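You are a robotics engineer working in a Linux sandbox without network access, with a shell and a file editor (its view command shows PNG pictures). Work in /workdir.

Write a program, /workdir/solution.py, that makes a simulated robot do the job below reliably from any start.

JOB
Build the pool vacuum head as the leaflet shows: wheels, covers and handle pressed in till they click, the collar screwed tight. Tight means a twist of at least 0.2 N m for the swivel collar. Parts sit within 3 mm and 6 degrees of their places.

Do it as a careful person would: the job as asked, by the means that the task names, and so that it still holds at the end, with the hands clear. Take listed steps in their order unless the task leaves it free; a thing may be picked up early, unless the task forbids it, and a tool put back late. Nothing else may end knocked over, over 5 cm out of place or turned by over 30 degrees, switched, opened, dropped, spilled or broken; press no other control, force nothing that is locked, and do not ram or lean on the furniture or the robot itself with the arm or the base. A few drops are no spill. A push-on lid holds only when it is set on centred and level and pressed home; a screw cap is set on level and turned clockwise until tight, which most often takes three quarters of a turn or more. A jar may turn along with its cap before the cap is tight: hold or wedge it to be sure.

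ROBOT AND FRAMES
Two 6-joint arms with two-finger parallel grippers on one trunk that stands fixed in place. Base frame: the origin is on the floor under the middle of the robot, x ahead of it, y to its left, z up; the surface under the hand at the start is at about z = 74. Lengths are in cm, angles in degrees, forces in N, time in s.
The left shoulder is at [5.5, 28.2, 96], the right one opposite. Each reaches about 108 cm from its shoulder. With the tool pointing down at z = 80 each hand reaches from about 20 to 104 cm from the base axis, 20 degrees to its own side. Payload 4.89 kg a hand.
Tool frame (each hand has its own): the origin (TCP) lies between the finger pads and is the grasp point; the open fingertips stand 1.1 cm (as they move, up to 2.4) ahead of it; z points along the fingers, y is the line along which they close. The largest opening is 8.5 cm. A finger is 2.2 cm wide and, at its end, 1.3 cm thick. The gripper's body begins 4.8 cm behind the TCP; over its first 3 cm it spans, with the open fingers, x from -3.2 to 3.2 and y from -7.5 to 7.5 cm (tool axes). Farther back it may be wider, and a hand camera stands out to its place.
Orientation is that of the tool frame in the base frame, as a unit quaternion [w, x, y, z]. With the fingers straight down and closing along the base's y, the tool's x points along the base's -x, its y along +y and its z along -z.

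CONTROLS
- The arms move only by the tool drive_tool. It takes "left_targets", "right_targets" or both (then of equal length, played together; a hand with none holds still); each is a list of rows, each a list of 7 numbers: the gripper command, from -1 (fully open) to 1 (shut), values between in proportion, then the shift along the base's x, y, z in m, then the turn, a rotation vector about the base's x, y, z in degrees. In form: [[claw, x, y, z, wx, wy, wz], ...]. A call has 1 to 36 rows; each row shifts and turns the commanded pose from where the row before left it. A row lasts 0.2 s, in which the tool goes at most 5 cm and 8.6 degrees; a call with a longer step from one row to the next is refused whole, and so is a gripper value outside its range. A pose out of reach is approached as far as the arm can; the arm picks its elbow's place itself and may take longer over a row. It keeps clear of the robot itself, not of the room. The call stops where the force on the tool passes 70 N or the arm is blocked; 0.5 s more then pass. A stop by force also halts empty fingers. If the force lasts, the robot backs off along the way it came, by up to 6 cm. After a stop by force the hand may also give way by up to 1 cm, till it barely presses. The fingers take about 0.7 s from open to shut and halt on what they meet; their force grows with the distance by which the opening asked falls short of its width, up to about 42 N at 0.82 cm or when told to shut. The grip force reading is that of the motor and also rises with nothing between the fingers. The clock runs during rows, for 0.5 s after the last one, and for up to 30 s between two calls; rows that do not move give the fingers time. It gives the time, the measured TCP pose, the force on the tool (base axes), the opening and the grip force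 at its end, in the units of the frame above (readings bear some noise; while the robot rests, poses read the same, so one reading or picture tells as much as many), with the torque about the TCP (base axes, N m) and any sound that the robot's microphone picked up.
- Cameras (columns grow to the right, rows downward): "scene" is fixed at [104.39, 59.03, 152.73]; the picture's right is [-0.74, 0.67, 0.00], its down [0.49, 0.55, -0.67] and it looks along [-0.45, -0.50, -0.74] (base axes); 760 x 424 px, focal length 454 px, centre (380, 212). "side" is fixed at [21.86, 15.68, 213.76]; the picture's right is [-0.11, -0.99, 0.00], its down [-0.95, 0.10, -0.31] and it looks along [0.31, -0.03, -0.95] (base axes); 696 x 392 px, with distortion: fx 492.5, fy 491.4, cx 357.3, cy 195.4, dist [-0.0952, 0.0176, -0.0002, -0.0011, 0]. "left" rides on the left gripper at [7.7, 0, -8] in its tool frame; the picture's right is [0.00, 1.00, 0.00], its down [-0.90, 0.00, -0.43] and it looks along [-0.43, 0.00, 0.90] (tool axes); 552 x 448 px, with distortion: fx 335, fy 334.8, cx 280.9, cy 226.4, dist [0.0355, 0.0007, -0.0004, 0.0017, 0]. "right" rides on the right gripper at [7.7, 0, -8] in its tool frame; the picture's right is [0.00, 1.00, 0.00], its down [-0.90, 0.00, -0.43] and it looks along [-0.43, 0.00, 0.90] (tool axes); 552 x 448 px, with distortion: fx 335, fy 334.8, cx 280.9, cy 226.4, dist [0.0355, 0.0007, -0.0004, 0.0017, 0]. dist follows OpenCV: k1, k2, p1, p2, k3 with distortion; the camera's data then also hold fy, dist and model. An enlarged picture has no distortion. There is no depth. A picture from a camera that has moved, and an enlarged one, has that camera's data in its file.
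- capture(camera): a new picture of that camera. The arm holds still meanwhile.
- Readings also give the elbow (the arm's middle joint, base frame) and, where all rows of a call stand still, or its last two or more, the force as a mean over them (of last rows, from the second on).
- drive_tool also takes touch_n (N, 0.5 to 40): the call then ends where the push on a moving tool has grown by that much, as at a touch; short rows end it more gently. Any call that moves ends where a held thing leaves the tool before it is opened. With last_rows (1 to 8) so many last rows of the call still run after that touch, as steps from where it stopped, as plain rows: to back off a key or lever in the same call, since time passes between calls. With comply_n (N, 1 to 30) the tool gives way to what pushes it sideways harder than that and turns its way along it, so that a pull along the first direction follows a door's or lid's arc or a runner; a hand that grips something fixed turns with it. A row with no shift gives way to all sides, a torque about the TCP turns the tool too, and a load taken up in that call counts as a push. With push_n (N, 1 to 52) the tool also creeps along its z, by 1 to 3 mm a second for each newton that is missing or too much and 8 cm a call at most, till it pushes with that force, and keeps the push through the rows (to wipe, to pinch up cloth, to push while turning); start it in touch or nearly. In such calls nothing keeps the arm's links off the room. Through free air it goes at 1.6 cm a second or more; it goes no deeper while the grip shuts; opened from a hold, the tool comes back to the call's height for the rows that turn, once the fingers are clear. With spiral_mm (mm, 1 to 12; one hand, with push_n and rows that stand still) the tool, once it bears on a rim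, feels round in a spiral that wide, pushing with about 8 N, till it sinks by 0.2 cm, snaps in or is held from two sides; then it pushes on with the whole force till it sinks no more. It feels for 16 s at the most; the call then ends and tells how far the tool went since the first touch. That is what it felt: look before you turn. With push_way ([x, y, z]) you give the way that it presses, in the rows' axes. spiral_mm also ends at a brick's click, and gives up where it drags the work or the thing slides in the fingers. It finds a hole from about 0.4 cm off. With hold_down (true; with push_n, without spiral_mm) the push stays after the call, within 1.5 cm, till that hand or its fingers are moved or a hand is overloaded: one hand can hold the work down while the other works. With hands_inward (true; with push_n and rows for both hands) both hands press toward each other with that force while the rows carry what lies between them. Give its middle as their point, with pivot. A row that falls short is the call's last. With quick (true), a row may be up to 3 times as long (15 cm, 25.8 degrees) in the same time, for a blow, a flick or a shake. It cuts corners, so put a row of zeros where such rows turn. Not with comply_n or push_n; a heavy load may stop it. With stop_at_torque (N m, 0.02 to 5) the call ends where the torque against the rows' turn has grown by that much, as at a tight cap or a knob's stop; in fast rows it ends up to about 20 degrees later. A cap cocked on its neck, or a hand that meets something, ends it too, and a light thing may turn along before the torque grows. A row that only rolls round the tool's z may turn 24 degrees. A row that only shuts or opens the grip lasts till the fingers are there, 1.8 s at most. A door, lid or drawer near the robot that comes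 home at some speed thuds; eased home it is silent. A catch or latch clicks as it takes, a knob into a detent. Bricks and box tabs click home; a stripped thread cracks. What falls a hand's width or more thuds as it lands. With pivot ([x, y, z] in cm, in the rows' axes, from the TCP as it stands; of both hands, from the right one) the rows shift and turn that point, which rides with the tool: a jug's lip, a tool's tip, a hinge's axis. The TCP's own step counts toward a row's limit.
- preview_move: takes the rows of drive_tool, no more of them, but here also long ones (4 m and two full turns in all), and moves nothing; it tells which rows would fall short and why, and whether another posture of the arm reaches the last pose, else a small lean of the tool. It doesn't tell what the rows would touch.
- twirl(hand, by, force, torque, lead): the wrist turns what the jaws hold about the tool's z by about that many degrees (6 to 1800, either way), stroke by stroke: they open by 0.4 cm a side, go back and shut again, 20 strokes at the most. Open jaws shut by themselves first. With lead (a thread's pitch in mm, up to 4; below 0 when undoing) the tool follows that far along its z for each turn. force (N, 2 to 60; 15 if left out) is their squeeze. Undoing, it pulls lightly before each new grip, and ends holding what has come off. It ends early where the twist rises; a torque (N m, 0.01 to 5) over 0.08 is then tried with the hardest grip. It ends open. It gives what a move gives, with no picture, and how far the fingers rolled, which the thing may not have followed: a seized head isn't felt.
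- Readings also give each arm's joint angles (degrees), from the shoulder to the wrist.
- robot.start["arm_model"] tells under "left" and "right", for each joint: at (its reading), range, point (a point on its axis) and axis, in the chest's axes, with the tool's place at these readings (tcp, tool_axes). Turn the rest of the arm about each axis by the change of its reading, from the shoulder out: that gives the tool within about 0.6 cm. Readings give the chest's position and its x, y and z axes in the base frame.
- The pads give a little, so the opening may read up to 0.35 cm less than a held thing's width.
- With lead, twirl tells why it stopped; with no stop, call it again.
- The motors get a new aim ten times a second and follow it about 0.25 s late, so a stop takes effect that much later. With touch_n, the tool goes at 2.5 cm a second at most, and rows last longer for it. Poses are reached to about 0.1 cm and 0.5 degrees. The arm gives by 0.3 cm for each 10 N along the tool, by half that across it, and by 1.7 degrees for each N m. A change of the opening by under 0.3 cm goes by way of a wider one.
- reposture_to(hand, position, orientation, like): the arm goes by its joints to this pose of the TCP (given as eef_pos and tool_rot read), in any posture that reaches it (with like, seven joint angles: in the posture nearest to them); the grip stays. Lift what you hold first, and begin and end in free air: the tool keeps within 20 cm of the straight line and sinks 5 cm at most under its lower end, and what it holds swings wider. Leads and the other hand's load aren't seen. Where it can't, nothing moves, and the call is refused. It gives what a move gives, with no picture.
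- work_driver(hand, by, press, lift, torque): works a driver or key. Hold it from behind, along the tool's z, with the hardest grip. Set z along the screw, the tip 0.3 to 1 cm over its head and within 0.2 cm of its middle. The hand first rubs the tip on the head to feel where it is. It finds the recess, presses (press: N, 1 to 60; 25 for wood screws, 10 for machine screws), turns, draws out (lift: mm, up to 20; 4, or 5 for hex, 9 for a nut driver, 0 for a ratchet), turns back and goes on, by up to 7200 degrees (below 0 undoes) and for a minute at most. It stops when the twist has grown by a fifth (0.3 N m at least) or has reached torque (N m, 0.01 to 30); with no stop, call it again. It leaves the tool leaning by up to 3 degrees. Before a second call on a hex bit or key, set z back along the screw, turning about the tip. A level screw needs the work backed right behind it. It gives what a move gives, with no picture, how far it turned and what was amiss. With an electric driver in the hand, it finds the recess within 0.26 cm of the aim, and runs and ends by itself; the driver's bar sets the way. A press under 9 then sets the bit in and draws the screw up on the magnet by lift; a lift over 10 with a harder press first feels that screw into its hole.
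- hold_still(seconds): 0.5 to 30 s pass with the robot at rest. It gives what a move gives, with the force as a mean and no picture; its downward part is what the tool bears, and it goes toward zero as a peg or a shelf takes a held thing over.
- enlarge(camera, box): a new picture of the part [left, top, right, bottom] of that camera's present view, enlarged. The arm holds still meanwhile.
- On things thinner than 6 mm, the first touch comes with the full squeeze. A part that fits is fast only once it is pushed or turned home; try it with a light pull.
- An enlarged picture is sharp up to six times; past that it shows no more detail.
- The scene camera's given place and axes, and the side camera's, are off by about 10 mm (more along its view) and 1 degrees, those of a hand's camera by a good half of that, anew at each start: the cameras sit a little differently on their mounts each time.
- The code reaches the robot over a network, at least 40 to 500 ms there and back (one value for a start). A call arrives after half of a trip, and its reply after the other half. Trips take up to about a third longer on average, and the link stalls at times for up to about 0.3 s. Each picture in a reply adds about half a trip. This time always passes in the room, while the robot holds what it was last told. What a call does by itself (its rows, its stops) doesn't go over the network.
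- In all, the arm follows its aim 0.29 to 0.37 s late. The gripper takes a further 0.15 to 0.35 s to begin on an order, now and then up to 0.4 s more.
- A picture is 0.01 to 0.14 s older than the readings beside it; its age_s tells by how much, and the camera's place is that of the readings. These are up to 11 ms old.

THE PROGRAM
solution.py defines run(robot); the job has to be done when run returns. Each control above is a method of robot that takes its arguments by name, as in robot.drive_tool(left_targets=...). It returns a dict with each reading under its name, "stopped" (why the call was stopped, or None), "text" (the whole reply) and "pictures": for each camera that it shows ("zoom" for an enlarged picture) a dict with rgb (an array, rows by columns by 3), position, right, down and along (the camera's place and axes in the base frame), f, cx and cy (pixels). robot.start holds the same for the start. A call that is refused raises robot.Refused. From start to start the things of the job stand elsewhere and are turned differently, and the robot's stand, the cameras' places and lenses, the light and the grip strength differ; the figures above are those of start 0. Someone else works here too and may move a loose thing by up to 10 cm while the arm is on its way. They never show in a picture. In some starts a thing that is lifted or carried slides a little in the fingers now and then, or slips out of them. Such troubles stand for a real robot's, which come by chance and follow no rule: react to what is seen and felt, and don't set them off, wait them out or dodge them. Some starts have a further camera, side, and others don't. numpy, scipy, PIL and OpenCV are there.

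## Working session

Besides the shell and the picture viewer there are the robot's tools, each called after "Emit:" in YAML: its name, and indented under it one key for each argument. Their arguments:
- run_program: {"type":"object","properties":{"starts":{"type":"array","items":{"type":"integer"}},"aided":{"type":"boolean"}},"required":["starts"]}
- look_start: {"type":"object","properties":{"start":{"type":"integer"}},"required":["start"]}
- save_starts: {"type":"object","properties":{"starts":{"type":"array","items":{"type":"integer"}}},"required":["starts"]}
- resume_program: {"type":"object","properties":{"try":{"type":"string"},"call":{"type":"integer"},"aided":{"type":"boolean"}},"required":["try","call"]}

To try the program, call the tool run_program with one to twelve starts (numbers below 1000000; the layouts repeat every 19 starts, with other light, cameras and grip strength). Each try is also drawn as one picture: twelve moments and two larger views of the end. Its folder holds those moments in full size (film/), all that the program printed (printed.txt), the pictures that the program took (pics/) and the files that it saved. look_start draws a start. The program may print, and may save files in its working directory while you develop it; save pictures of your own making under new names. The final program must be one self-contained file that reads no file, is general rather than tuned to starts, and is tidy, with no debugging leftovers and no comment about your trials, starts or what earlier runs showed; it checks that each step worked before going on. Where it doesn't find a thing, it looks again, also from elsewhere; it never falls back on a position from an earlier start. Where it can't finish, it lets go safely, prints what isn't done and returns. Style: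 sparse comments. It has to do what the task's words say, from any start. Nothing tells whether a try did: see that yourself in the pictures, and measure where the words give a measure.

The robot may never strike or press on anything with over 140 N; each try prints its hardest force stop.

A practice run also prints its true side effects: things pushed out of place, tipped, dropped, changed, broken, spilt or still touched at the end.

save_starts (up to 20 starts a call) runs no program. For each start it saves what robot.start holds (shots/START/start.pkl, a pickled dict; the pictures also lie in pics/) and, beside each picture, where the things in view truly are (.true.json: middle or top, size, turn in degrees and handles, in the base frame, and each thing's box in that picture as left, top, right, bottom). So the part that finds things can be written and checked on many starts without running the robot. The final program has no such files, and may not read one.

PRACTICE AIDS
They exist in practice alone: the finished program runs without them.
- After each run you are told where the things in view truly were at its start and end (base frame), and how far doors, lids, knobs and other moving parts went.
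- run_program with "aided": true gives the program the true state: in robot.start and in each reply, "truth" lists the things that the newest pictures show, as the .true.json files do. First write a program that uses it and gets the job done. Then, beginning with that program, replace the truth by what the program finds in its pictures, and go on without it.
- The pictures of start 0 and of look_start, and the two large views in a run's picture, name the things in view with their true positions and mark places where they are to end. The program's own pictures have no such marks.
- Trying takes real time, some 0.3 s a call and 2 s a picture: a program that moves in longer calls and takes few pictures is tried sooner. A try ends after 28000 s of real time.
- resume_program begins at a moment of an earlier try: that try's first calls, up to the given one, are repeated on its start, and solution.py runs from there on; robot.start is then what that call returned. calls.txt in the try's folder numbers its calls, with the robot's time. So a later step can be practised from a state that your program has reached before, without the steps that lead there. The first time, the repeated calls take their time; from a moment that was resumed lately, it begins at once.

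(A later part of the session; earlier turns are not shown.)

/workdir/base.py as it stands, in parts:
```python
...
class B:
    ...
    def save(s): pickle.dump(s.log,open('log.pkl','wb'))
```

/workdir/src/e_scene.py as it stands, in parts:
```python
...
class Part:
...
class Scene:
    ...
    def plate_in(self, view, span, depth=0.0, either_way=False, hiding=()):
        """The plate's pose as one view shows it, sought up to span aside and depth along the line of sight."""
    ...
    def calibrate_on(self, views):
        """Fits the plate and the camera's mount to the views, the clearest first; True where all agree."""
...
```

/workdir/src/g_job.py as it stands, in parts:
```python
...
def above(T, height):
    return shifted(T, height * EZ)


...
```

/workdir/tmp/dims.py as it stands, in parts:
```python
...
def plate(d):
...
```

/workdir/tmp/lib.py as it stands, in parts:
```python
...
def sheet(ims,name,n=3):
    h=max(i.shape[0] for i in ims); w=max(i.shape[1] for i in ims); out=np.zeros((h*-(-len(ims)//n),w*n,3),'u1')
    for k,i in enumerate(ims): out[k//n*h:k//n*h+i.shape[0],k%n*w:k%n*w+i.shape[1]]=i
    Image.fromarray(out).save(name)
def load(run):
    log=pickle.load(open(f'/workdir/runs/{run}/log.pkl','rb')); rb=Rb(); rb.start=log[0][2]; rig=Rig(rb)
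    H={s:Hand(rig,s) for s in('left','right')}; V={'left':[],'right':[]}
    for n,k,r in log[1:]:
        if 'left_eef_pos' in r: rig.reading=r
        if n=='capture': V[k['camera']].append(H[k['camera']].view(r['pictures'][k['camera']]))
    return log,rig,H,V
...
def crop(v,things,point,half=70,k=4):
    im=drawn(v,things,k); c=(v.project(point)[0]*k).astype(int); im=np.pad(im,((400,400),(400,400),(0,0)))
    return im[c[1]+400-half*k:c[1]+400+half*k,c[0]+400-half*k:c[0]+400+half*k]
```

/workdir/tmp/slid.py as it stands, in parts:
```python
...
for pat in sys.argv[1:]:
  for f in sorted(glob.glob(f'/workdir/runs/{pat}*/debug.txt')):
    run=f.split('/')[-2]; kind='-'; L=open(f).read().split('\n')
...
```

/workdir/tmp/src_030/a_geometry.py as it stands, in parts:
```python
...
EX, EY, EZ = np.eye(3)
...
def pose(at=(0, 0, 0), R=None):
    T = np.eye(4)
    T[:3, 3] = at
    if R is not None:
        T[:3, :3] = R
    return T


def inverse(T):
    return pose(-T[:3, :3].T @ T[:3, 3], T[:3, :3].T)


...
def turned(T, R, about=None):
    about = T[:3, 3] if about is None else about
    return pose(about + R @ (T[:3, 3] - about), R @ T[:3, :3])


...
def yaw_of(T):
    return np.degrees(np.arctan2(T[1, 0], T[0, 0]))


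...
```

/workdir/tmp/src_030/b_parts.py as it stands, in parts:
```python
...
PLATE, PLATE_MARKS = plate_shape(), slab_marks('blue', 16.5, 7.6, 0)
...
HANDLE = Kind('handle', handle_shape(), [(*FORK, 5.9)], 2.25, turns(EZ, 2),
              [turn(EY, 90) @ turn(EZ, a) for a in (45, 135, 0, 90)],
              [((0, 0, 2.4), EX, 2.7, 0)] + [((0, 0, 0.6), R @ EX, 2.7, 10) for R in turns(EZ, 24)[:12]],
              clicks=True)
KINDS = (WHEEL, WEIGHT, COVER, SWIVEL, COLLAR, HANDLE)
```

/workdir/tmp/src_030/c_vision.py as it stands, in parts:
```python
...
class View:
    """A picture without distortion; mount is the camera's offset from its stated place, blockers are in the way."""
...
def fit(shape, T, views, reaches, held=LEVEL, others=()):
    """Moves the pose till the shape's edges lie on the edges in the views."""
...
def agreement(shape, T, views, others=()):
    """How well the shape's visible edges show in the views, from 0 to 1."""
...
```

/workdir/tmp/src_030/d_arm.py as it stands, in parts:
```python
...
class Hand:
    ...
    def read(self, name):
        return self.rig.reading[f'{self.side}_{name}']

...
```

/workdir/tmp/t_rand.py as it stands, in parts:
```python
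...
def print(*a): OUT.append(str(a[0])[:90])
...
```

```bash
cd /workdir && cat > tmp/end034.txt <<'EOF'
2070: P 76.2 -4.2 75.8 92; W 77.6 -12.5 76.3 92; W 74.7 4.0 76.3 93; W 75.4 -12.6 76.3 93; W 76.9 4.1 76.3 93; S 73.6 -4.4 78.5 48; R 80.7 -18.0 76.1 92; R 79.6 9.9 76.1 92; R 72.7 -18.4 76.1 93; R 71.6 9.6 76.1 92; C 76.5 -12.5 76.6 -87; C 75.8 4.1 76.6 93; K 73.6 -4.3 76.7 0; H 81.4 -4.0 81.3 -89
2071: P 54.7 7.3 75.8 -91; W 53.7 15.6 76.3 89; W 56.0 15.5 76.3 -91; W 55.5 -1.1 76.3 89; W 53.4 -1.0 76.3 89; S 57.2 7.2 78.5 0; R 50.3 -6.6 76.1 89; R 51.0 21.4 76.1 -91; R 59.0 21.2 76.1 -92; R 58.3 -6.8 76.1 -91; C 54.5 -1.0 76.6 179; C 54.9 15.6 76.6 -1; K 57.3 7.2 76.7 0; H 49.5 7.4 81.3 88
2072: P 60.3 8.0 75.8 -91; W 61.5 16.2 76.3 -90; W 59.0 -0.2 76.3 -90; W 59.3 16.3 76.3 89; W 61.3 -0.2 76.3 -91; S 62.9 8.0 78.5 0; R 64.5 22.0 76.1 89; R 64.1 -6.0 76.1 89; R 56.5 22.1 76.1 -91; R 56.1 -5.9 76.1 -90; C 60.2 -0.3 76.6 89; C 60.4 16.3 76.6 -1; K 62.9 8.0 76.7 0; H 55.1 8.1 81.3 89
2073: P 73.3 -2.9 75.8 -94; W 71.6 -11.1 76.3 86; W 74.9 5.3 76.3 -94; W 72.7 5.5 76.3 -94; W 73.8 -11.3 76.3 -94; S 75.9 -3.1 78.5 0; R 68.3 -16.6 76.1 -94; R 76.3 -17.2 76.1 -94; R 70.2 11.3 76.1 86; R 78.2 10.8 76.1 86; C 72.7 -11.2 76.6 176; C 73.8 5.4 76.6 -4; K 75.9 -3.1 76.7 0; H 68.1 -2.6 81.3 -93
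2074: P 72.9 -2.9 75.8 -90; W 74.1 5.4 76.3 -90; W 74.0 -11.2 76.3 -90; W 71.9 5.5 76.3 90; W 71.8 -11.1 76.3 -90; S 75.5 -2.8 78.5 0; R 68.9 -16.8 76.1 90; R 76.9 -16.9 76.1 89; R 69.0 11.2 76.1 90; R 77.0 11.1 76.1 -90; C 72.9 -11.2 76.6 90; C 73.0 5.4 76.6 -90; K 75.5 -2.9 76.7 0; H 67.7 -2.8 81.3 -90
2075: P 75.3 8.4 75.8 -89; W 74.0 16.7 76.3 -88; W 76.3 16.8 76.3 -89; W 74.4 0.1 76.3 -88; W 76.5 0.1 76.3 92; S 77.9 8.4 78.5 0; R 79.5 -5.5 76.1 91; R 79.1 22.5 76.1 -88; R 71.5 -5.7 76.1 91; R 71.1 22.3 76.1 91; C 75.4 0.1 76.6 1; C 75.2 16.7 76.6 91; K 77.9 8.5 76.7 0; H 70.1 8.3 81.3 -90
2076: P 66.3 -21.8 75.8 -90; W 65.1 -30.2 76.3 90; W 67.3 -30.2 76.3 90; W 67.4 -13.5 76.3 -90; W 65.2 -13.6 76.3 90; S 68.8 -21.8 78.5 0; R 62.3 -7.8 76.1 90; R 62.3 -35.8 76.1 90; R 70.3 -35.8 76.1 -90; R 70.3 -7.8 76.1 -90; C 66.3 -30.1 76.6 180; C 66.3 -13.5 76.6 0; K 68.9 -21.8 76.7 0; H 61.1 -21.8 81.3 -90
2077: P 75.4 -6.7 75.8 -93; W 74.7 1.7 76.3 -93; W 73.9 -14.9 76.3 88; W 76.9 1.5 76.3 87; W 76.1 -15.1 76.3 -93; S 78.0 -6.8 78.5 0; R 78.8 -20.9 76.1 87; R 80.1 7.1 76.1 87; R 72.1 7.5 76.1 -93; R 70.8 -20.5 76.1 -93; C 75.8 1.6 76.6 177; C 75.0 -15.0 76.6 177; K 78.0 -6.8 76.7 0; H 70.2 -6.4 81.3 91
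2078: P 66.9 10.6 75.8 75; W 65.9 2.3 76.3 76; W 68.0 18.9 76.3 -104; W 70.1 18.4 76.3 76; W 63.8 2.9 76.3 -105; S 64.4 11.3 78.5 0; R 74.3 23.2 76.1 75; R 67.2 -3.9 76.1 75; R 66.6 25.2 76.1 -105; R 59.5 -1.9 76.1 75; C 69.0 18.7 76.6 -105; C 64.8 2.6 76.6 -105; K 64.4 11.3 76.7 0; H 71.9 9.3 81.3 -104
2079: P 68.5 -2.8 75.8 -94; W 69.1 -11.2 76.3 86; W 66.8 -11.1 76.3 87; W 68.0 5.5 76.3 -94; W 70.1 5.5 76.3 87; S 71.1 -3.0 78.5 0; R 63.5 -16.5 76.1 86; R 65.4 11.4 76.1 -94; R 71.5 -17.0 76.1 -94; R 73.4 10.9 76.1 86; C 67.9 -11.1 76.6 86; C 69.0 5.5 76.6 176; K 71.1 -3.0 76.7 0; H 63.3 -2.4 81.3 -94
2080: P 75.1 0.9 75.8 -92; W 76.6 9.2 76.3 -92; W 75.9 -7.4 76.3 -92; W 73.7 -7.3 76.3 89; W 74.3 9.3 76.3 -92; S 77.7 0.9 78.5 0; R 79.6 14.8 76.1 -92; R 70.6 -12.9 76.1 88; R 78.6 -13.2 76.1 88; R 71.6 15.1 76.1 88; C 75.4 9.2 76.6 88; C 74.8 -7.4 76.6 -2; K 77.7 0.8 76.7 0; H 69.9 1.1 81.3 -91
2081: P 72.7 5.7 75.8 -90; W 71.6 14.0 76.3 90; W 73.7 14.0 76.3 90; W 71.6 -2.7 76.3 91; W 73.8 -2.6 76.3 -89; S 75.3 5.7 78.5 0; R 68.6 19.7 76.1 -90; R 76.6 19.7 76.1 90; R 68.7 -8.3 76.1 90; R 76.7 -8.3 76.1 -90; C 72.7 14.0 76.6 90; C 72.7 -2.6 76.6 -180; K 75.3 5.7 76.7 0; H 67.5 5.7 81.3 -89
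EOF
cat > tmp/endcheck.py <<'EOF'
import sys, numpy as np
pts = {'R': [(x, y, 0.7) for x in (-14, 14) for y in (-4, 4)], 'W': [(x, y, 0.9) for x in (-8.3, 8.3) for y in (1.1, -1.1)],
       'C': [(x, 0, 1.15) for x in (-8.3, 8.3)], 'S': [(0, 2.6, 3.15)], 'K': [(0, 2.6, 1.3)], 'H': [(0, -5.2, 5.9)]}
period = {'R': 180, 'W': 180, 'C': 90, 'H': 180}
for line in open(sys.argv[1]):
    start, rest = line.split(':')
    items = [(w[0], np.array(w[1:4], float), float(w[4])) for w in (p.split() for p in rest.split(';'))]
    _, at, yaw = items[0]
    best = None
    for da in np.arange(-0.5, 0.51, 0.1):
        a = np.radians(yaw + da); R = np.array([[np.cos(a), -np.sin(a), 0], [np.sin(a), np.cos(a), 0], [0, 0, 1]])
        errs = [(min(np.linalg.norm(R.T @ (p - at + [0, 0, 0.4]) - q) for q in pts[n]), n) for n, p, _ in items[1:]]
        s = sum(e * e for e, _ in errs)
        if best is None or s < best[0]: best = s, errs
    turn = max(abs((a - yaw + period[n] / 2) % period[n] - period[n] / 2) for n, _, a in items[1:] if n in period)
    print(start, len(best[1]), 'parts; worst %.2f cm (%s); worst turn %.0f deg' % (*max(best[1]), turn))
EOF
python3 tmp/endcheck.py tmp/end034.txt
python3 - <<'EOF'
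from PIL import Image
import glob
ims=[]
for d in sorted(glob.glob('/workdir/runs/034_start*')):
    im=Image.open(sorted(glob.glob(d+'/film/*.png'))[-1]).convert('RGB')
    w,h=im.size
    ims.append(im.crop((int(w*.1),int(h*.15),int(w*.85),int(h*.95))).resize((480,286)))
o=Image.new('RGB',(480*3,286*4))
for k,im in enumerate(ims): o.paste(im,(480*(k%3),286*(k//3)))
o.save('/workdir/tmp/ends034.png')
EOF
```

```text
2070 13 parts; worst 0.11 cm (S); worst turn 1 deg
2071 13 parts; worst 0.12 cm (W); worst turn 1 deg
2072 13 parts; worst 0.12 cm (W); worst turn 1 deg
2073 13 parts; worst 0.08 cm (C); worst turn 1 deg
2074 13 parts; worst 0.12 cm (S); worst turn 1 deg
2075 13 parts; worst 0.09 cm (W); worst turn 1 deg
2076 13 parts; worst 0.13 cm (W); worst turn 0 deg
2077 13 parts; worst 0.07 cm (R); worst turn 4 deg
2078 13 parts; worst 0.09 cm (C); worst turn 1 deg
2079 13 parts; worst 0.11 cm (W); worst turn 1 deg
2080 13 parts; worst 0.11 cm (S); worst turn 1 deg
2081 13 parts; worst 0.10 cm (W); worst turn 1 deg
```

View /workdir/tmp/ends034.png

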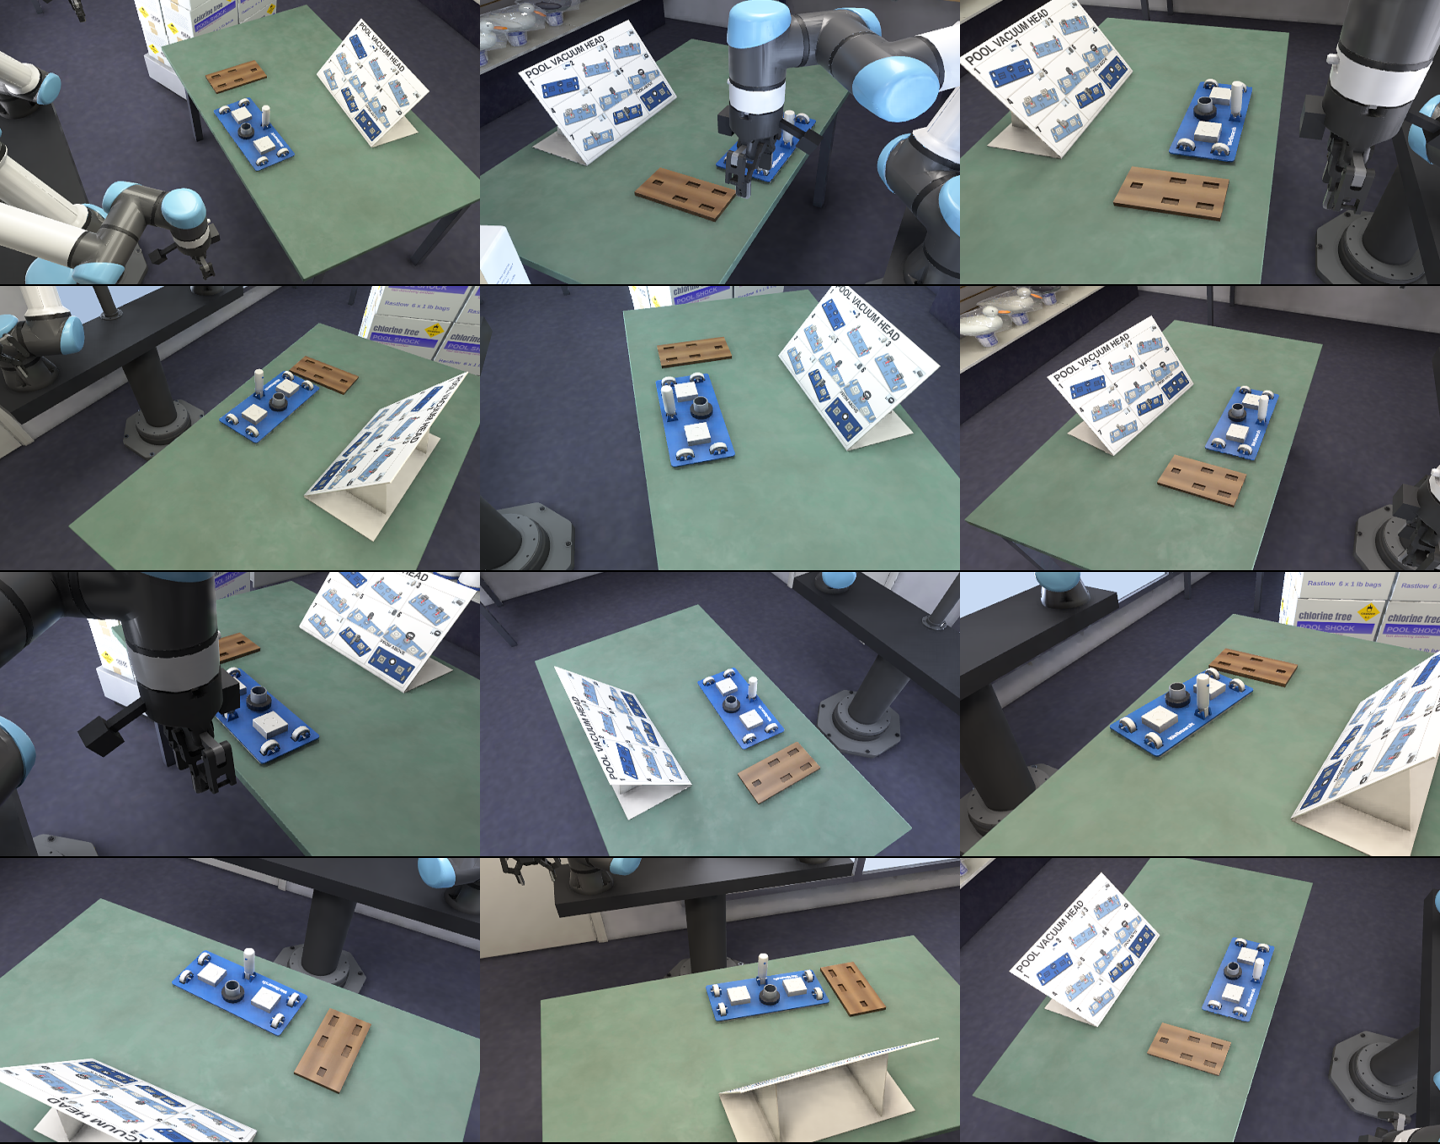

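```bash
cd /workdir && tail -28 runs/034_start2077/calls.txt | cut -c1-200; ls runs/034_start2077/pics | tail -12
```

```text
202 508.0 s capture
203 510.0 s drive_tool
204 514.3 s drive_tool
205 535.4 s twirl
206 564.4 s twirl
207 595.5 s twirl
208 609.4 s twirl
209 611.3 s drive_tool
210 613.2 s drive_tool
211 617.8 s drive_tool
212 618.2 s capture
213 622.8 s drive_tool
214 626.1 s drive_tool
215 626.6 s capture
216 628.4 s drive_tool
217 632.1 s drive_tool
218 634.1 s drive_tool
219 639.8 s drive_tool
220 640.3 s capture
221 643.2 s drive_tool
222 647.9 s drive_tool
223 650.7 s drive_tool
224 654.4 s drive_tool
225 659.5 s drive_tool
226 662.0 s drive_tool
227 664.0 s drive_tool
228 664.5 s capture
229 669.3 s drive_tool
236_right.json
236_right.png
242_right.json
242_right.png
255_right.json
255_right.png
258_left.json
258_left.png
264_left.json
264_left.png
273_left.json
273_left.png
```

```bash
cd /workdir && python3 - <<'EOF'
from PIL import Image
fs=['258_left','264_left','273_left']
o=Image.new('RGB',(552*3,448))
for k,f in enumerate(fs): o.paste(Image.open(f'runs/034_start2077/pics/{f}.png').convert('RGB'),(552*k,0))
o.save('tmp/h2077.png')
im=Image.open('runs/034_start2077/pics/264_left.png').convert('RGB').crop((180,150,380,400)).resize((800,1000),Image.LANCZOS)
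im2=Image.open('runs/034_start2077/pics/273_left.png').convert('RGB').crop((180,130,380,380)).resize((800,1000),Image.LANCZOS)
o=Image.new('RGB',(1600,1000)); o.paste(im,(0,0)); o.paste(im2,(800,0)); o.save('tmp/h2077z.png')
EOF
grep -A12 "^handle" runs/03[012]_*/debug.txt | grep "held" | sed 's/debug.txt//' | cut -c1-200
```

```text
runs/030_start2034/-  held [0.63 0.6  0.62 0.45] [-0.17 -0.15  0.    0.    0.    1.15] [-0.04 -0.19 -0.2  -0.18 -0.05  1.14]
runs/030_start2035/-  held [0.76 0.73 0.67 0.68] [-0.09 -0.   -0.   -0.    0.    0.45] [-0.09 -0.   -0.   -0.    0.    0.45]
runs/030_start2036/-  held [0.7  0.67 0.72 0.72] [-0.05  0.02 -0.    0.01  0.01  1.29] [ 0.08  0.01 -0.16  0.19  0.28  1.28]
runs/030_start2037/-  held [0.68 0.65 0.68 0.67] [-0.12 -0.   -0.    0.   -0.   -0.23] [ 0.04 -0.03 -0.25  0.06 -0.34 -0.23]
runs/030_start2038/-  held [0.77 0.74 0.7  0.71] [-0.07  0.02 -0.    0.   -0.    0.44] [-0.08  0.02 -0.    0.   -0.    0.41]
runs/030_start2039/-  held [0.81 0.78 0.73 0.73] [-0.07  0.03 -0.   -0.    0.    0.19] [-0.07  0.03 -0.   -0.    0.    0.19]
runs/030_start2040/-  held [0.61 0.59 0.57 0.58] [-0.    0.05 -0.    0.    0.   -0.35] [ 0.    0.05 -0.    0.    0.   -0.04]
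runs/030_start2041/-  held [0.71 0.67 0.63 0.64] [ 0.28  0.07 -0.1  -0.09  0.   -0.26] [ 0.29  0.07 -0.11 -0.1   0.   -0.27]
runs/030_start2042/-  held [0.74 0.71 0.72 0.72] [-0.08 -0.01 -0.    0.    0.    0.2 ] [-0.02 -0.01 -0.08  0.09  0.28  0.02]
runs/030_start2043/-  held [0.74 0.71 0.7  0.7 ] [-0.03 -0.02 -0.    0.    0.    0.65] [-0.03 -0.02 -0.    0.    0.    0.65]
runs/030_start2044/-  held [0.69 0.69 0.67 0.7 ] [-0.07  0.05 -0.    0.01 -0.01 -1.59] [ 0.02  0.05 -0.14  0.26 -0.44 -0.01]
runs/030_start2045/-  held [0.79 0.76 0.7  0.7 ] [-0.05  0.07  0.    0.    0.   -0.28] [-0.05  0.07  0.    0.    0.   -0.24]
runs/031_start2046/-  held [0.73 0.7  0.67 0.66] [-0.08 -0.    0.    0.    0.    0.79] [-0.08 -0.    0.    0.    0.    0.78]
runs/031_start2047/-  held [0.56 0.55 0.49 0.48] [ 0.05 -0.07 -0.01 -0.78 -0.03 -4.4 ] [ 0.05 -0.07 -0.01 -0.93 -0.04 -5.25]
runs/031_start2048/-  held [0.74 0.71 0.68 0.69] [-0.08  0.07  0.   -0.    0.    0.09] [-0.08  0.07  0.   -0.    0.    0.05]
runs/031_start2049/-  held [0.73 0.7  0.67 0.69] [-0.01  0.01 -0.    0.01 -0.01  1.28] [-0.01  0.01 -0.    0.01 -0.01  1.28]
runs/031_start2050/-  held [0.73 0.7  0.71 0.71] [-0.07 -0.05 -0.   -0.    0.    0.38] [ 0.04 -0.06 -0.22 -0.08 -0.2   0.01]
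runs/031_start2051/-  held [0.7  0.68 0.67 0.67] [-0.02 -0.06 -0.    0.    0.   -0.7 ] [-0.01 -0.06 -0.    0.    0.   -0.6 ]
runs/031_start2052/-  held [0.8  0.77 0.75 0.76] [-0.07  0.03  0.    0.    0.    0.16] [-0.06  0.03  0.    0.    0.    0.18]
runs/031_start2053/-  held [0.76 0.73 0.69 0.7 ] [-0.   -0.03 -0.    0.    0.   -0.36] [-0.   -0.03 -0.    0.    0.   -0.36]
runs/031_start2054/-  held [0.73 0.7  0.72 0.73] [ 0.02 -0.03  0.   -0.    0.    0.6 ] [ 0.08 -0.04 -0.13 -0.24 -0.04  0.  ]
runs/031_start2055/-  held [0.72 0.66 0.7  0.71] [-0.1  -0.11  0.   -0.   -0.   -0.14] [ 0.03 -0.13 -0.17 -0.03  0.15  0.02]
runs/031_start2056/-  held [0.8  0.77 0.72 0.72] [-0.07 -0.05 -0.   -0.    0.   -0.95] [-0.07 -0.05 -0.   -0.    0.   -0.94]
runs/031_start2057/-  held [0.68 0.65 0.65 0.66] [-0.05  0.07 -0.   -0.   -0.    1.38] [ 0.02  0.05 -0.12 -0.25 -0.03  0.  ]
runs/032_start2058/-  held [0.76 0.73 0.72 0.71] [-0.03 -0.07 -0.    0.   -0.   -0.56] [-0.03 -0.07 -0.    0.   -0.   -0.5 ]
runs/032_start2059/-  held [0.76 0.74 0.7  0.7 ] [-0.01  0.1  -0.    0.    0.    0.39] [-0.01  0.1  -0.    0.    0.    0.38]
runs/032_start2060/-  held [0.71 0.68 0.66 0.65] [-0.09  0.08  0.03  0.    0.    0.01] [-0.09  0.08  0.03  0.01  0.    0.02]
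runs/032_start2061/-  held [0.72 0.68 0.66 0.64] [ 0.01 -0.07 -0.   -0.   -0.01  1.16] [ 0.01 -0.07 -0.   -0.   -0.01  1.09]
runs/032_start2061/-  held [0.7  0.67 0.65 0.65] [ 0.01  0.02  0.   -0.   -0.    0.94] [ 0.01  0.02  0.   -0.   -0.    0.94]
runs/032_start2062/-  held [0.68 0.64 0.68 0.65] [-0.1  -0.08  0.    0.    0.    0.82] [-0.01 -0.08 -0.08  0.    0.63  0.85]
runs/032_start2063/-  held [0.75 0.72 0.68 0.67] [-0.07  0.07  0.    0.   -0.    0.41] [-0.07  0.07  0.    0.   -0.    0.41]
runs/032_start2064/-  held [0.73 0.7  0.67 0.68] [-0.02  0.01 -0.   -0.    0.    0.27] [-0.02  0.01 -0.   -0.    0.    0.27]
runs/032_start2065/-  held [ 0.32  0.33  0.11 -0.02] [  0.36   0.13   0.    -0.     0.26 -11.74] [  0.37   0.22   0.    -0.     0.35 -15.79]
runs/032_start2065/-  held [ 0.35  0.35  0.25 -0.04] [-0.09 -0.04  0.    0.01 -0.02  0.95] [  0.58  -0.15  -0.01  -0.36   0.4  -25.14]
runs/032_start2065/-  held [0.37 0.34 0.26 0.  ] [ 0.17  0.03 -0.    0.13 -0.1   5.18] [ 0.18  0.03 -0.   -0.16  0.12 -6.14]
runs/032_start2065/-  held [0.7  0.67 0.6  0.6 ] [-0.09  0.06 -0.    0.   -0.   -0.72] [-0.08  0.06 -0.    0.   -0.   -0.68]
runs/032_start2065/-  held [0.71 0.68 0.62 0.62] [-0.02  0.02  0.    0.    0.   -0.14] [-0.02  0.02  0.    0.    0.   -0.14]
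runs/032_start2065/-  held [0.72 0.69 0.63 0.63] [ 0.07 -0.02  0.    0.    0.    0.25] [ 0.07 -0.02  0.    0.    0.    0.25]
runs/032_start2065/-  held [ 0.29  0.3   0.2  -0.04] [ 0.03  0.06  0.    0.    0.   -0.56] [ 0.2   0.25  0.   -0.02 -0.02  8.87]
runs/032_start2065/-  held [0.25 0.27 0.15 0.03] [ 0.02 -0.15 -0.   -0.01 -0.    1.91] [-0.6  -0.05 -0.   -0.03 -0.01  4.62]
runs/032_start2065/-  held [0.25 0.29 0.15 0.1 ] [ 0.02 -0.16 -0.   -0.02 -0.    3.24] [-0.66 -0.05 -0.   -0.03 -0.01  5.62]
runs/032_start2065/-  held [0.68 0.65 0.6  0.61] [-0.08  0.04 -0.   -0.   -0.   -0.61] [-0.08  0.04 -0.   -0.   -0.   -0.61]
runs/032_start2065/-  held [0.69 0.65 0.64 0.64] [ 0.03  0.02 -0.   -0.    0.    0.07] [ 0.03  0.02 -0.   -0.    0.    0.06]
runs/032_start2065/-  held [0.69 0.66 0.63 0.63] [-0.03  0.03 -0.   -0.    0.    0.04] [-0.03  0.03 -0.   -0.    0.    0.04]
runs/032_start2065/-  held [0.68 0.65 0.59 0.6 ] [-0.14  0.02 -0.    0.    0.   -0.84] [-0.14  0.02 -0.    0.    0.   -0.79]
runs/032_start2065/-  held [0.67 0.65 0.63 0.63] [-0.    0.    0.    0.    0.    0.36] [ 0.    0.   -0.    0.    0.    0.51]
runs/032_start2065/-  held [0.67 0.65 0.6  0.6 ] [0.06 0.01 0.   0.   0.   0.26] [0.06 0.01 0.   0.   0.   0.27]
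runs/032_start2065/-  held [0.65 0.62 0.59 0.59] [-0.07  0.12 -0.   -0.01 -0.    1.15] [-0.07  0.12 -0.   -0.01 -0.    1.12]
runs/032_start2065/-  held [0.63 0.6  0.61 0.58] [-0.02 -0.04 -0.    0.    0.   -0.47] [ 0.03 -0.05 -0.06 -0.13  0.43 -0.47]
runs/032_start2065/-  held [0.65 0.62 0.62 0.59] [-0.01  0.02 -0.   -0.    0.   -0.07] [ 0.05  0.   -0.07 -0.15  0.47 -0.08]
runs/032_start2065/-  held [0.72 0.69 0.62 0.55] [-0.08  0.04  0.   -0.02  0.01 -3.97] [-0.08  0.04  0.   -0.02  0.01 -3.97]
runs/032_start2065/-  held [0.73 0.7  0.65 0.65] [-0.    0.03 -0.   -0.    0.   -0.03] [-0.    0.03 -0.   -0.    0.   -0.03]
runs/032_start2065/-  held [0.71 0.68 0.63 0.63] [-0.02  0.   -0.   -0.    0.    0.2 ] [-0.02  0.   -0.   -0.    0.    0.2 ]
runs/032_start2065/-  held [0.72 0.7  0.63 0.62] [-0.08  0.06 -0.   -0.    0.    0.69] [-0.08  0.06 -0.   -0.    0.    0.7 ]
runs/032_start2065/-  held [0.71 0.68 0.62 0.61] [ 0.04  0.03  0.   -0.   -0.    0.25] [ 0.04  0.03  0.   -0.   -0.    0.22]
runs/032_start2065/-  held [0.72 0.69 0.63 0.62] [ 0.03  0.01  0.    0.    0.   -0.32] [ 0.03  0.01  0.    0.    0.   -0.33]
runs/032_start2065/-  held [0.7  0.67 0.62 0.61] [-0.07  0.11 -0.   -0.01 -0.01  1.33] [-0.07  0.11 -0.   -0.01 -0.01  1.42]
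runs/032_start2065/-  held [0.66 0.64 0.61 0.61] [-0.   -0.04  0.   -0.    0.    0.16] [-0.   -0.04 -0.   -0.    0.    0.04]
runs/032_start2065/-  held [0.7  0.67 0.63 0.63] [ 0.01  0.01 -0.   -0.    0.   -1.06] [ 0.01  0.01 -0.   -0.    0.   -1.06]
runs/032_start2066/-  held [0.6  0.6  0.49 0.44] [ 0.11  0.01 -0.02 -0.28 -0.01 -1.6 ] [ 0.18  0.02 -0.03 -0.76 -0.02 -4.33]
runs/032_start2067/-  held [0.67 0.64 0.57 0.59] [-0.09 -0.07  0.    0.01  0.    4.37] [-0.09 -0.07  0.    0.01  0.    4.34]
runs/032_start2068/-  held [0.73 0.7  0.72 0.72] [-0.03  0.01 -0.   -0.    0.   -0.22] [ 0.01  0.01 -0.1   0.22  0.06  0.01]
runs/032_start2069/-  held [0.69 0.66 0.6  0.63] [-0.17 -0.1   0.    0.    0.    1.07] [-0.17 -0.1   0.    0.    0.    0.84]
```

View /workdir/tmp/h2077.png

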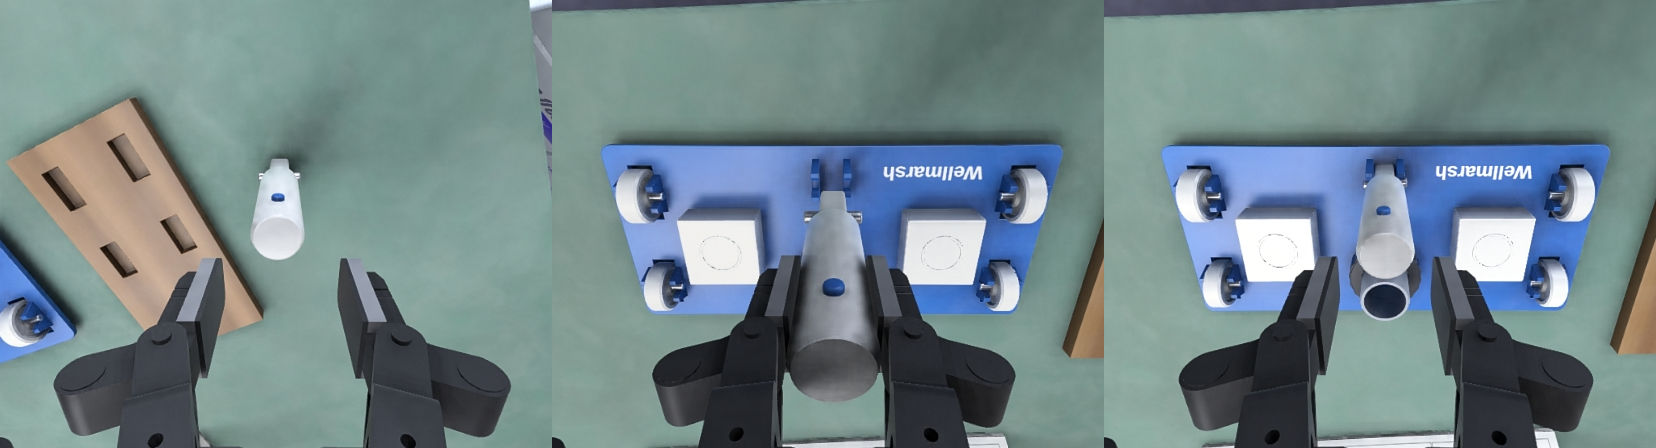

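```bash
cd /workdir && cat tmp/lib.py tmp/state.py | head -80; python3 tmp/stats.py 030 031 032 | grep -i "handle\|press"; for d in runs/03[012]_*; do echo $d $(awk '/^handle/{f=1} f' $d/debug.txt | grep "press\|lowered" | tail -4 | tr -s ' ' | cut -c1-75 | tr '\n' '|'); done | cut -c1-330
```

```text
import pickle,json,time,glob,sys,os
from PIL import Image
for _f in sorted(glob.glob('/workdir/src/[a-y]_*.py')): exec(compile(open(_f).read(),_f,'exec'))
def truth(s,cam='scene'):
    return json.load(open(f'/workdir/shots/{s%19}/pics/000_{cam}.true.json'))['things']
class Rb:
    Refused=RuntimeError
def start(s): return pickle.load(open(f'/workdir/shots/{s}/start.pkl','rb'))
def drawn(v,things,k=1,mask=False):
    im=cv2.resize(np.clip(v.smooth,0,255).astype('u1'),None,fx=k,fy=k,interpolation=cv2.INTER_CUBIC)
    if mask:
        m=cv2.resize(v.blocked,None,fx=k,fy=k)>0; im[m]=(im[m]*0.6+[100,100,0]).astype('u1')
    for sh,T in things:
        _,px,_,_=v.outline(sh,T)
        for p in px: cv2.circle(im,tuple(int(x) for x in ((p+.5)*k-.5)*16),10,(255,0,0),-1,cv2.LINE_AA,4)
    return im
def sheet(ims,name,n=3):
    h=max(i.shape[0] for i in ims); w=max(i.shape[1] for i in ims); out=np.zeros((h*-(-len(ims)//n),w*n,3),'u1')
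    for k,i in enumerate(ims): out[k//n*h:k//n*h+i.shape[0],k%n*w:k%n*w+i.shape[1]]=i
    Image.fromarray(out).save(name)
def load(run):
    log=pickle.load(open(f'/workdir/runs/{run}/log.pkl','rb')); rb=Rb(); rb.start=log[0][2]; rig=Rig(rb)
    H={s:Hand(rig,s) for s in('left','right')}; V={'left':[],'right':[]}
    for n,k,r in log[1:]:
        if 'left_eef_pos' in r: rig.reading=r
        if n=='capture': V[k['camera']].append(H[k['camera']].view(r['pictures'][k['camera']]))
    return log,rig,H,V
def calibrated(run):
    fn=f'/workdir/tmp/cal_{run}.pkl'; log,rig,H,V=load(run)
    if os.path.exists(fn): m,T=pickle.load(open(fn,'rb'))
    else:
        tr=[x for x in log[0][2]['truth'] if 'plate' in x['name']][0]; near=pose([*tr['centre'][:2],75.4],turn(EZ,tr['yaw']))
        for s in V: T=calibrate(PLATE,[plate_in(v,near) for v in V[s][:4]],V[s][:4])
        m={s:H[s].mount for s in H}; pickle.dump((m,T),open(fn,'wb'))
    for s in H:
        H[s].mount[:]=m[s]
        for v in V[s]: v.update()
    return log,rig,H,V,T
def painted(v):
    c=v.colours; im=np.zeros(v.smooth.shape,'u1')
    for k,col in dict(table=(0,90,0),blue=(0,0,255),wood=(160,90,0),grey=(130,130,130),white=(255,255,255)).items(): im[c[k]]=col
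    return im
def DEBUG(*a): print(*[np.round(x,2) if isinstance(x,(np.ndarray,float,np.floating)) else x for x in a])
NAMES={'wheel':'wheel','weight':'weight','cover':'cover','swivel':'swivel','collar':'collar','handle':'handle'}
def compare(scene,things):
    out=[]
    for t in things:
        n=t['name'].split()[-1]
        if n not in NAMES: continue
        p=min(scene.loose,key=lambda p:np.linalg.norm(p.T[:3,3]-t['centre'])); d=p.T[:3,3]-t['centre']
        per={'wheel':180,'weight':180,'cover':90,'handle':180}.get(n); dy=((yaw_of(p.T)-t['yaw']+per/2)%per-per/2) if per else 0
        ok=p.kind.name==n and np.linalg.norm(d)<.35 and abs(dy)<6
        out.append(f"{n}:{np.linalg.norm(d):.2f}/{dy:.0f}"+('' if ok else f' BAD({p.kind.name} {d.round(1)} tilt {angle_between(p.T[:3,2],EZ):.0f} true {t["tilt"]})'))
    print(' '.join(out))
np.set_printoptions(suppress=True,linewidth=200,legacy='1.25')

KN={k.name:k for k in KINDS}
def replay(run):
    """yields (index, hand, view, reply) for each capture, with final mounts"""
    log=pickle.load(open(f'/workdir/runs/{run}/log.pkl','rb')); st=pickle.load(open(f'/workdir/runs/{run}/state.pkl','rb'))
    rb=Rb(); rb.start=log[0][2]; rig=Rig(rb); H={s:Hand(rig,s) for s in('left','right')}
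    for s in H: H[s].mount[:]=st['hands'][s]['mount']
    for i,(n,k,r) in enumerate(log):
        if 'left_eef_pos' in r: rig.reading=r
        if n=='capture' and k['camera'] in H: yield i,H[k['camera']],(lambda h=H[k['camera']],p=r['pictures'][k['camera']]:h.view(p)),r
def true_parts(r):
    return [(KN[t['name'].split()[-1]],pose(t['centre'],turn(EZ,t['yaw'])),t) for t in r.get('truth') or [] if t['name'].split()[-1] in KN]
def crop(v,things,point,half=70,k=4):
    im=drawn(v,things,k); c=(v.project(point)[0]*k).astype(int); im=np.pad(im,((400,400),(400,400),(0,0)))
    return im[c[1]+400-half*k:c[1]+400+half*k,c[0]+400-half*k:c[0]+400+half*k]
exec(open('tmp/lib.py').read())
_LOG=[]
def job_of(run):
    log=pickle.load(open(f'/workdir/runs/{run}/log.pkl','rb')); st=pickle.load(open(f'/workdir/runs/{run}/state.pkl','rb'))
    rb=Rb(); rb.start=log[0][2]; j=Job(rb); sc=j.scene
    j.rig.reading=[r for n,k,r in log if 'left_eef_pos' in r][-1]
    sc.plate,sc.top=st['plate'],st['top']; sc.fixtures=[(LEAFLET if n=='LEAFLET' else HOLDER,T,p) for n,T,p in st['fixtures']]
    sc.loose=[Part(KN[n],T) for n,T in st['loose']]; sc.fitted=[Part(KN[n],T) for n,T in st['fitted']]
    for h in j.hands: h.mount[:]=st['hands'][h.side]['mount']; h.aim=h.T
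    return j,log
early handle 32 min 5.06 (032_start2065) p10 5.08 med 5.10 p90 7.15 max 7.20 (032_start2065)
held handle 81 min 0.25 (032_start2065) p10 0.37 med 0.70 p90 0.76 max 0.81 (030_start2039)
lowered handle 36 min -0.03 (031_start2050) p10 -0.02 med 0.02 p90 0.23 max 2.22 (032_start2061)
plate handle 106 min 0.23 (032_start2065) p10 0.57 med 0.62 p90 0.68 max 0.73 (030_start2040)
press cover 9 min 10.00 (030_start2034) p10 10.00 med 10.00 p90 20.00 max 20.00 (032_start2069)
press handle 5 min 10.00 (031_start2057) p10 10.00 med 10.00 p90 20.00 max 20.00 (032_start2067)
refine handle 44 min 0.54 (031_start2051) p10 0.67 med 0.72 p90 0.76 max 0.78 (030_start2038)
refine shift handle 44 min 0.01 (030_start2044) p10 0.03 med 0.08 p90 0.16 max 0.28 (032_start2065)
runs/030_start2034 lowered 0.01 [ 0.05 -0.03 0.01] [0.4, -0.6, -2.0] snap|
runs/030_start2035 lowered 0.01 [-0.08 -0.02 0.01] [1.2, -0.3, -1.8] snap|
runs/030_start2036 lowered 0.14 [-0.02 -0.02 0.14] [0.2, 0.2, -1.9] snap|
runs/030_start2037 lowered 0.23 [-0.05 -0.07 0.23] [-1.8, 0.1, -1.4] snap|
runs/030_start2038 lowered 0.01 [-0.01 0. 0.01] [0.6, 0.4, -1.7] snap|
runs/030_start2039 lowered 0.01 [0.05 0.01 0.01] [-0.1, 1.8, -1.2] snap|
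runs/030_start2040 lowered 0.02 [ 0.01 -0.02 0.02] [0.6, -1.3, -1.7] snap|
runs/030_start2041 lowered 0.36 [-0.11 0.07 0.36] [0.8, 0.9, -2.9] snap|
runs/030_start2042 lowered 0.02 [-0. -0.04 0.02] [0.7, 0.9, -2.1] snap|
runs/030_start2043 lowered 0.03 [0.02 0.04 0.03] [-0.1, 2.5, -2.3] snap|
runs/030_start2044 lowered 0.15 [-0.07 -0.01 0.15] [0.2, 0.2, -0.7] snap|
runs/030_start2045 lowered 0.01 [ 0.04 -0.02 0.01] [0.5, 1.5, -0.1] snap|
runs/031_start2046 lowered -0.01 [ 0.05 -0.01 -0.01] [0.5, 1.0, -0.5] snap|
runs/031_start2047 lowered 0.01 [ 0.03 -0.04 0.01] [1.7, -1.3, -1.7] snap|
runs/031_start2048 lowered 0.02 [0.06 0.01 0.02] [1.0, 0.6, -1.9] snap|
runs/031_start2049 lowered 0.01 [ 0.05 -0.04 0.01] [0.1, 0.3, -1.2] snap|
runs/031_start2050 lowered -0.03 [ 0.02 -0.06 -0.03] [0.7, 0.0, -3.0] snap|
runs/031_start2051 lowered 0.02 [-0. 0. 0.02] [-1.6, 0.8, -1.7] snap|
runs/031_start2052 lowered 0.0 [-0.01 -0.01 0. ] [0.1, 1.4, -1.5] snap|
runs/031_start2053 lowered 0.03 [-0.03 0.01 0.03] [0.8, -0.9, -2.0] snap|
runs/031_start2054 lowered 0.11 [0.01 0.04 0.11] [-0.7, -1.7, -1.8] snap|
runs/031_start2055 lowered -0.02 [ 0.03 -0.03 -0.02] [0.9, 0.7, -2.1] snap|
runs/031_start2056 lowered 0.03 [ 0. -0.02 0.03] [0.0, 0.2, -1.0] snap|
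runs/031_start2057 lowered 0.1 [ 0. -0.01 0.1 ] [-1.0, -0.5, 0.3] | press 10 [ 60.43 -21.44 84.91] [1.3, -0.1, -0.1] snap|
runs/032_start2058 lowered 0.01 [0.07 0.02 0.01] [-1.6, -2.1, -1.2] snap|
runs/032_start2059 lowered -0.01 [ 0.02 -0.01 -0.01] [-0.6, 0.9, -0.8] snap|
runs/032_start2060 lowered -0.02 [ 0.07 0.05 -0.02] [0.8, -0.6, -0.9] snap|
runs/032_start2061 lowered 2.22 [0.04 0. 2.22] [0.3, 0.1, 0.6] | lowered 0.14 [ 0.01 -0.05 0.14] [2.2, 0.1, 0.5] | press 10 [69.68 1.25 84.9 ] [-0.2, 0.8, 1.0] snap|
runs/032_start2062 lowered 0.08 [0.05 0.02 0.08] [2.5, -3.1, -2.0] snap|
runs/032_start2063 lowered 0.01 [ 0.06 -0. 0.01] [0.4, -0.1, -0.4] snap|
runs/032_start2064 lowered 0.02 [0. 0.02 0.02] [-0.8, 1.3, -1.9] snap|
runs/032_start2065
runs/032_start2066 lowered 0.1 [ 0.04 -0.02 0.1 ] [-1.0, -0.3, 1.3] | press 10 [ 67.1 -12.12 83.21] [-0.7, -0.4, 0.1] snap|
runs/032_start2067 lowered 0.46 [0.05 0.01 0.46] [0.6, -0.4, 0.8] | press 10 [52.8 -1.93 85.33] [0.9, 0.8, 1.7] | press 20 [52.78 -1.96 84.86] [0.2, 0.5, 1.6] snap|
runs/032_start2068 lowered 0.01 [ 0.05 -0.03 0.01] [-0.4, -1.5, -2.3] snap|
runs/032_start2069 lowered -0.02 [ 0.03 0.06 -0.02] [0.9, -1.0, -2.6] snap|
```

```bash
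cd /workdir && cat runs/034_start2077/pics/264_left.json | head -c 900; echo; ls runs/034_start2077/pics | head -24 | tr '\n' ' '
cat > tmp/h2077.py <<'EOF'
exec(open('tmp/lib.py').read())
D='runs/034_start2077/pics/'
def pic(n):
    j=json.load(open(D+n+'.json')); j['rgb']=np.array(Image.open(D+n+'.png').convert('RGB')); return j
mount=np.eye(4)
names=sorted(os.path.basename(f)[:-4] for f in glob.glob(D+'*_left.png'))
print(names[:8])
sc=Scene(); sc.plate=pose((75.7,-6.7,75.4),turn(EZ,-91))
vs=[View(pic(n),mount) for n in names[1:5]]
print(sc.calibrate_on(vs))
sc.plate=pose((75.4,-6.7,sc.plate[2,3]),turn(EZ,-93))
sc.fitted=[Part(k,s) for k in KINDS[:5] for s in k.seats]
out=[]
for n,z0 in (('264_left',None),('273_left',0)):
    v=View(pic(n),mount)
    s,T=sc.plate_in(v,0); print(n,s,T[:3,3],yaw_of(T))
    seat=T@HANDLE.seats[0]
    best=[]
    for z in ([0] if z0 is not None else np.arange(4,8,.25)):
        for yaw in range(-10,11,2):
            U=fit(HANDLE.shape,turned(above(seat,z),turn(EZ,yaw)),[v],(0.25,0.15,0.1))
            best.append((agreement(HANDLE.shape,U,[v]),z,yaw,U))
    best.sort(key=lambda b:-b[0])
    for s,z,yaw,U in best[:8]: print('  ',round(s,3),z,yaw,(inverse(seat)@U)[:3,3].round(2),round(yaw_of(inverse(seat)@U),1))
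    out.append(crop(v,[(HANDLE.shape,best[0][3]),(PLATE,T)],best[0][3][:3,3]-2*EZ,90,4))
    out.append(crop(v,[],best[0][3][:3,3]-2*EZ,90,4))
sheet(out,'tmp/h2077z.png',2)
EOF
python3 tmp/h2077.py
```

```text
{"position": [62.55, -5.86, 98.82], "right": [0.0525, 0.9986, 0.0], "down": [0.9011, -0.0474, 0.431], "along": [0.4304, -0.0226, -0.9023], "f": 335.0, "cx": 280.9, "cy": 226.4, "fy": 334.8, "dist": [0.0355, 0.0007, -0.0004, 0.0017, 0], "model": "radial", "age_s": 0.02}
000_left.json 000_left.png 000_right.json 000_right.png 000_scene.json 000_scene.png 000_side.json 000_side.png 004_left.json 004_left.png 006_left.json 006_left.png 009_left.json 009_left.png 011_left.json 011_left.png 015_left.json 015_left.png 017_left.json 017_left.png 020_left.json 020_left.png 022_left.json 022_left.png ['000_left', '004_left', '006_left', '009_left', '011_left', '015_left', '017_left', '020_left']
calibrated 4 [75.77 -6.69 75.45] -91.42 [-0.01  0.67 -0.65] [0.76 0.67 0.68 0.73]
True
264_left 0.6423495951577277 [75.5415834  -6.67570131 75.46500785] -92.90389546925812
   0.669 5.75 -6 [-0.15  0.09  5.75] 0.4
   0.667 5.75 4 [-0.15  0.09  5.75] 0.6
   0.667 5.75 -10 [-0.15  0.08  5.75] 0.4
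   0.666 5.75 2 [-0.15  0.09  5.75] 0.4
   0.666 5.75 -2 [-0.15  0.09  5.75] 0.5
   0.665 5.75 -4 [-0.15  0.09  5.75] 0.5
   0.665 5.75 0 [-0.15  0.09  5.75] 0.5
   0.664 5.75 -8 [-0.15  0.09  5.75] 0.4
273_left 0.6060860167982851 [75.46671136 -6.65106015 75.46512289] -92.72872652478736
   0.728 0 6 [-0.01  0.03 -0.  ] 3.2
   0.728 0 2 [-0.01  0.03 -0.  ] 3.2
   0.728 0 4 [-0.01  0.03 -0.  ] 3.2
   0.724 0 8 [-0.01  0.03 -0.  ] 3.2
   0.724 0 -2 [-0.01  0.03 -0.  ] 3.2
   0.724 0 0 [-0.01  0.03 -0.  ] 3.2
   0.724 0 -6 [-0.01  0.03 -0.  ] 3.1
   0.724 0 10 [-0.01  0.03 -0.  ] 3.2
```

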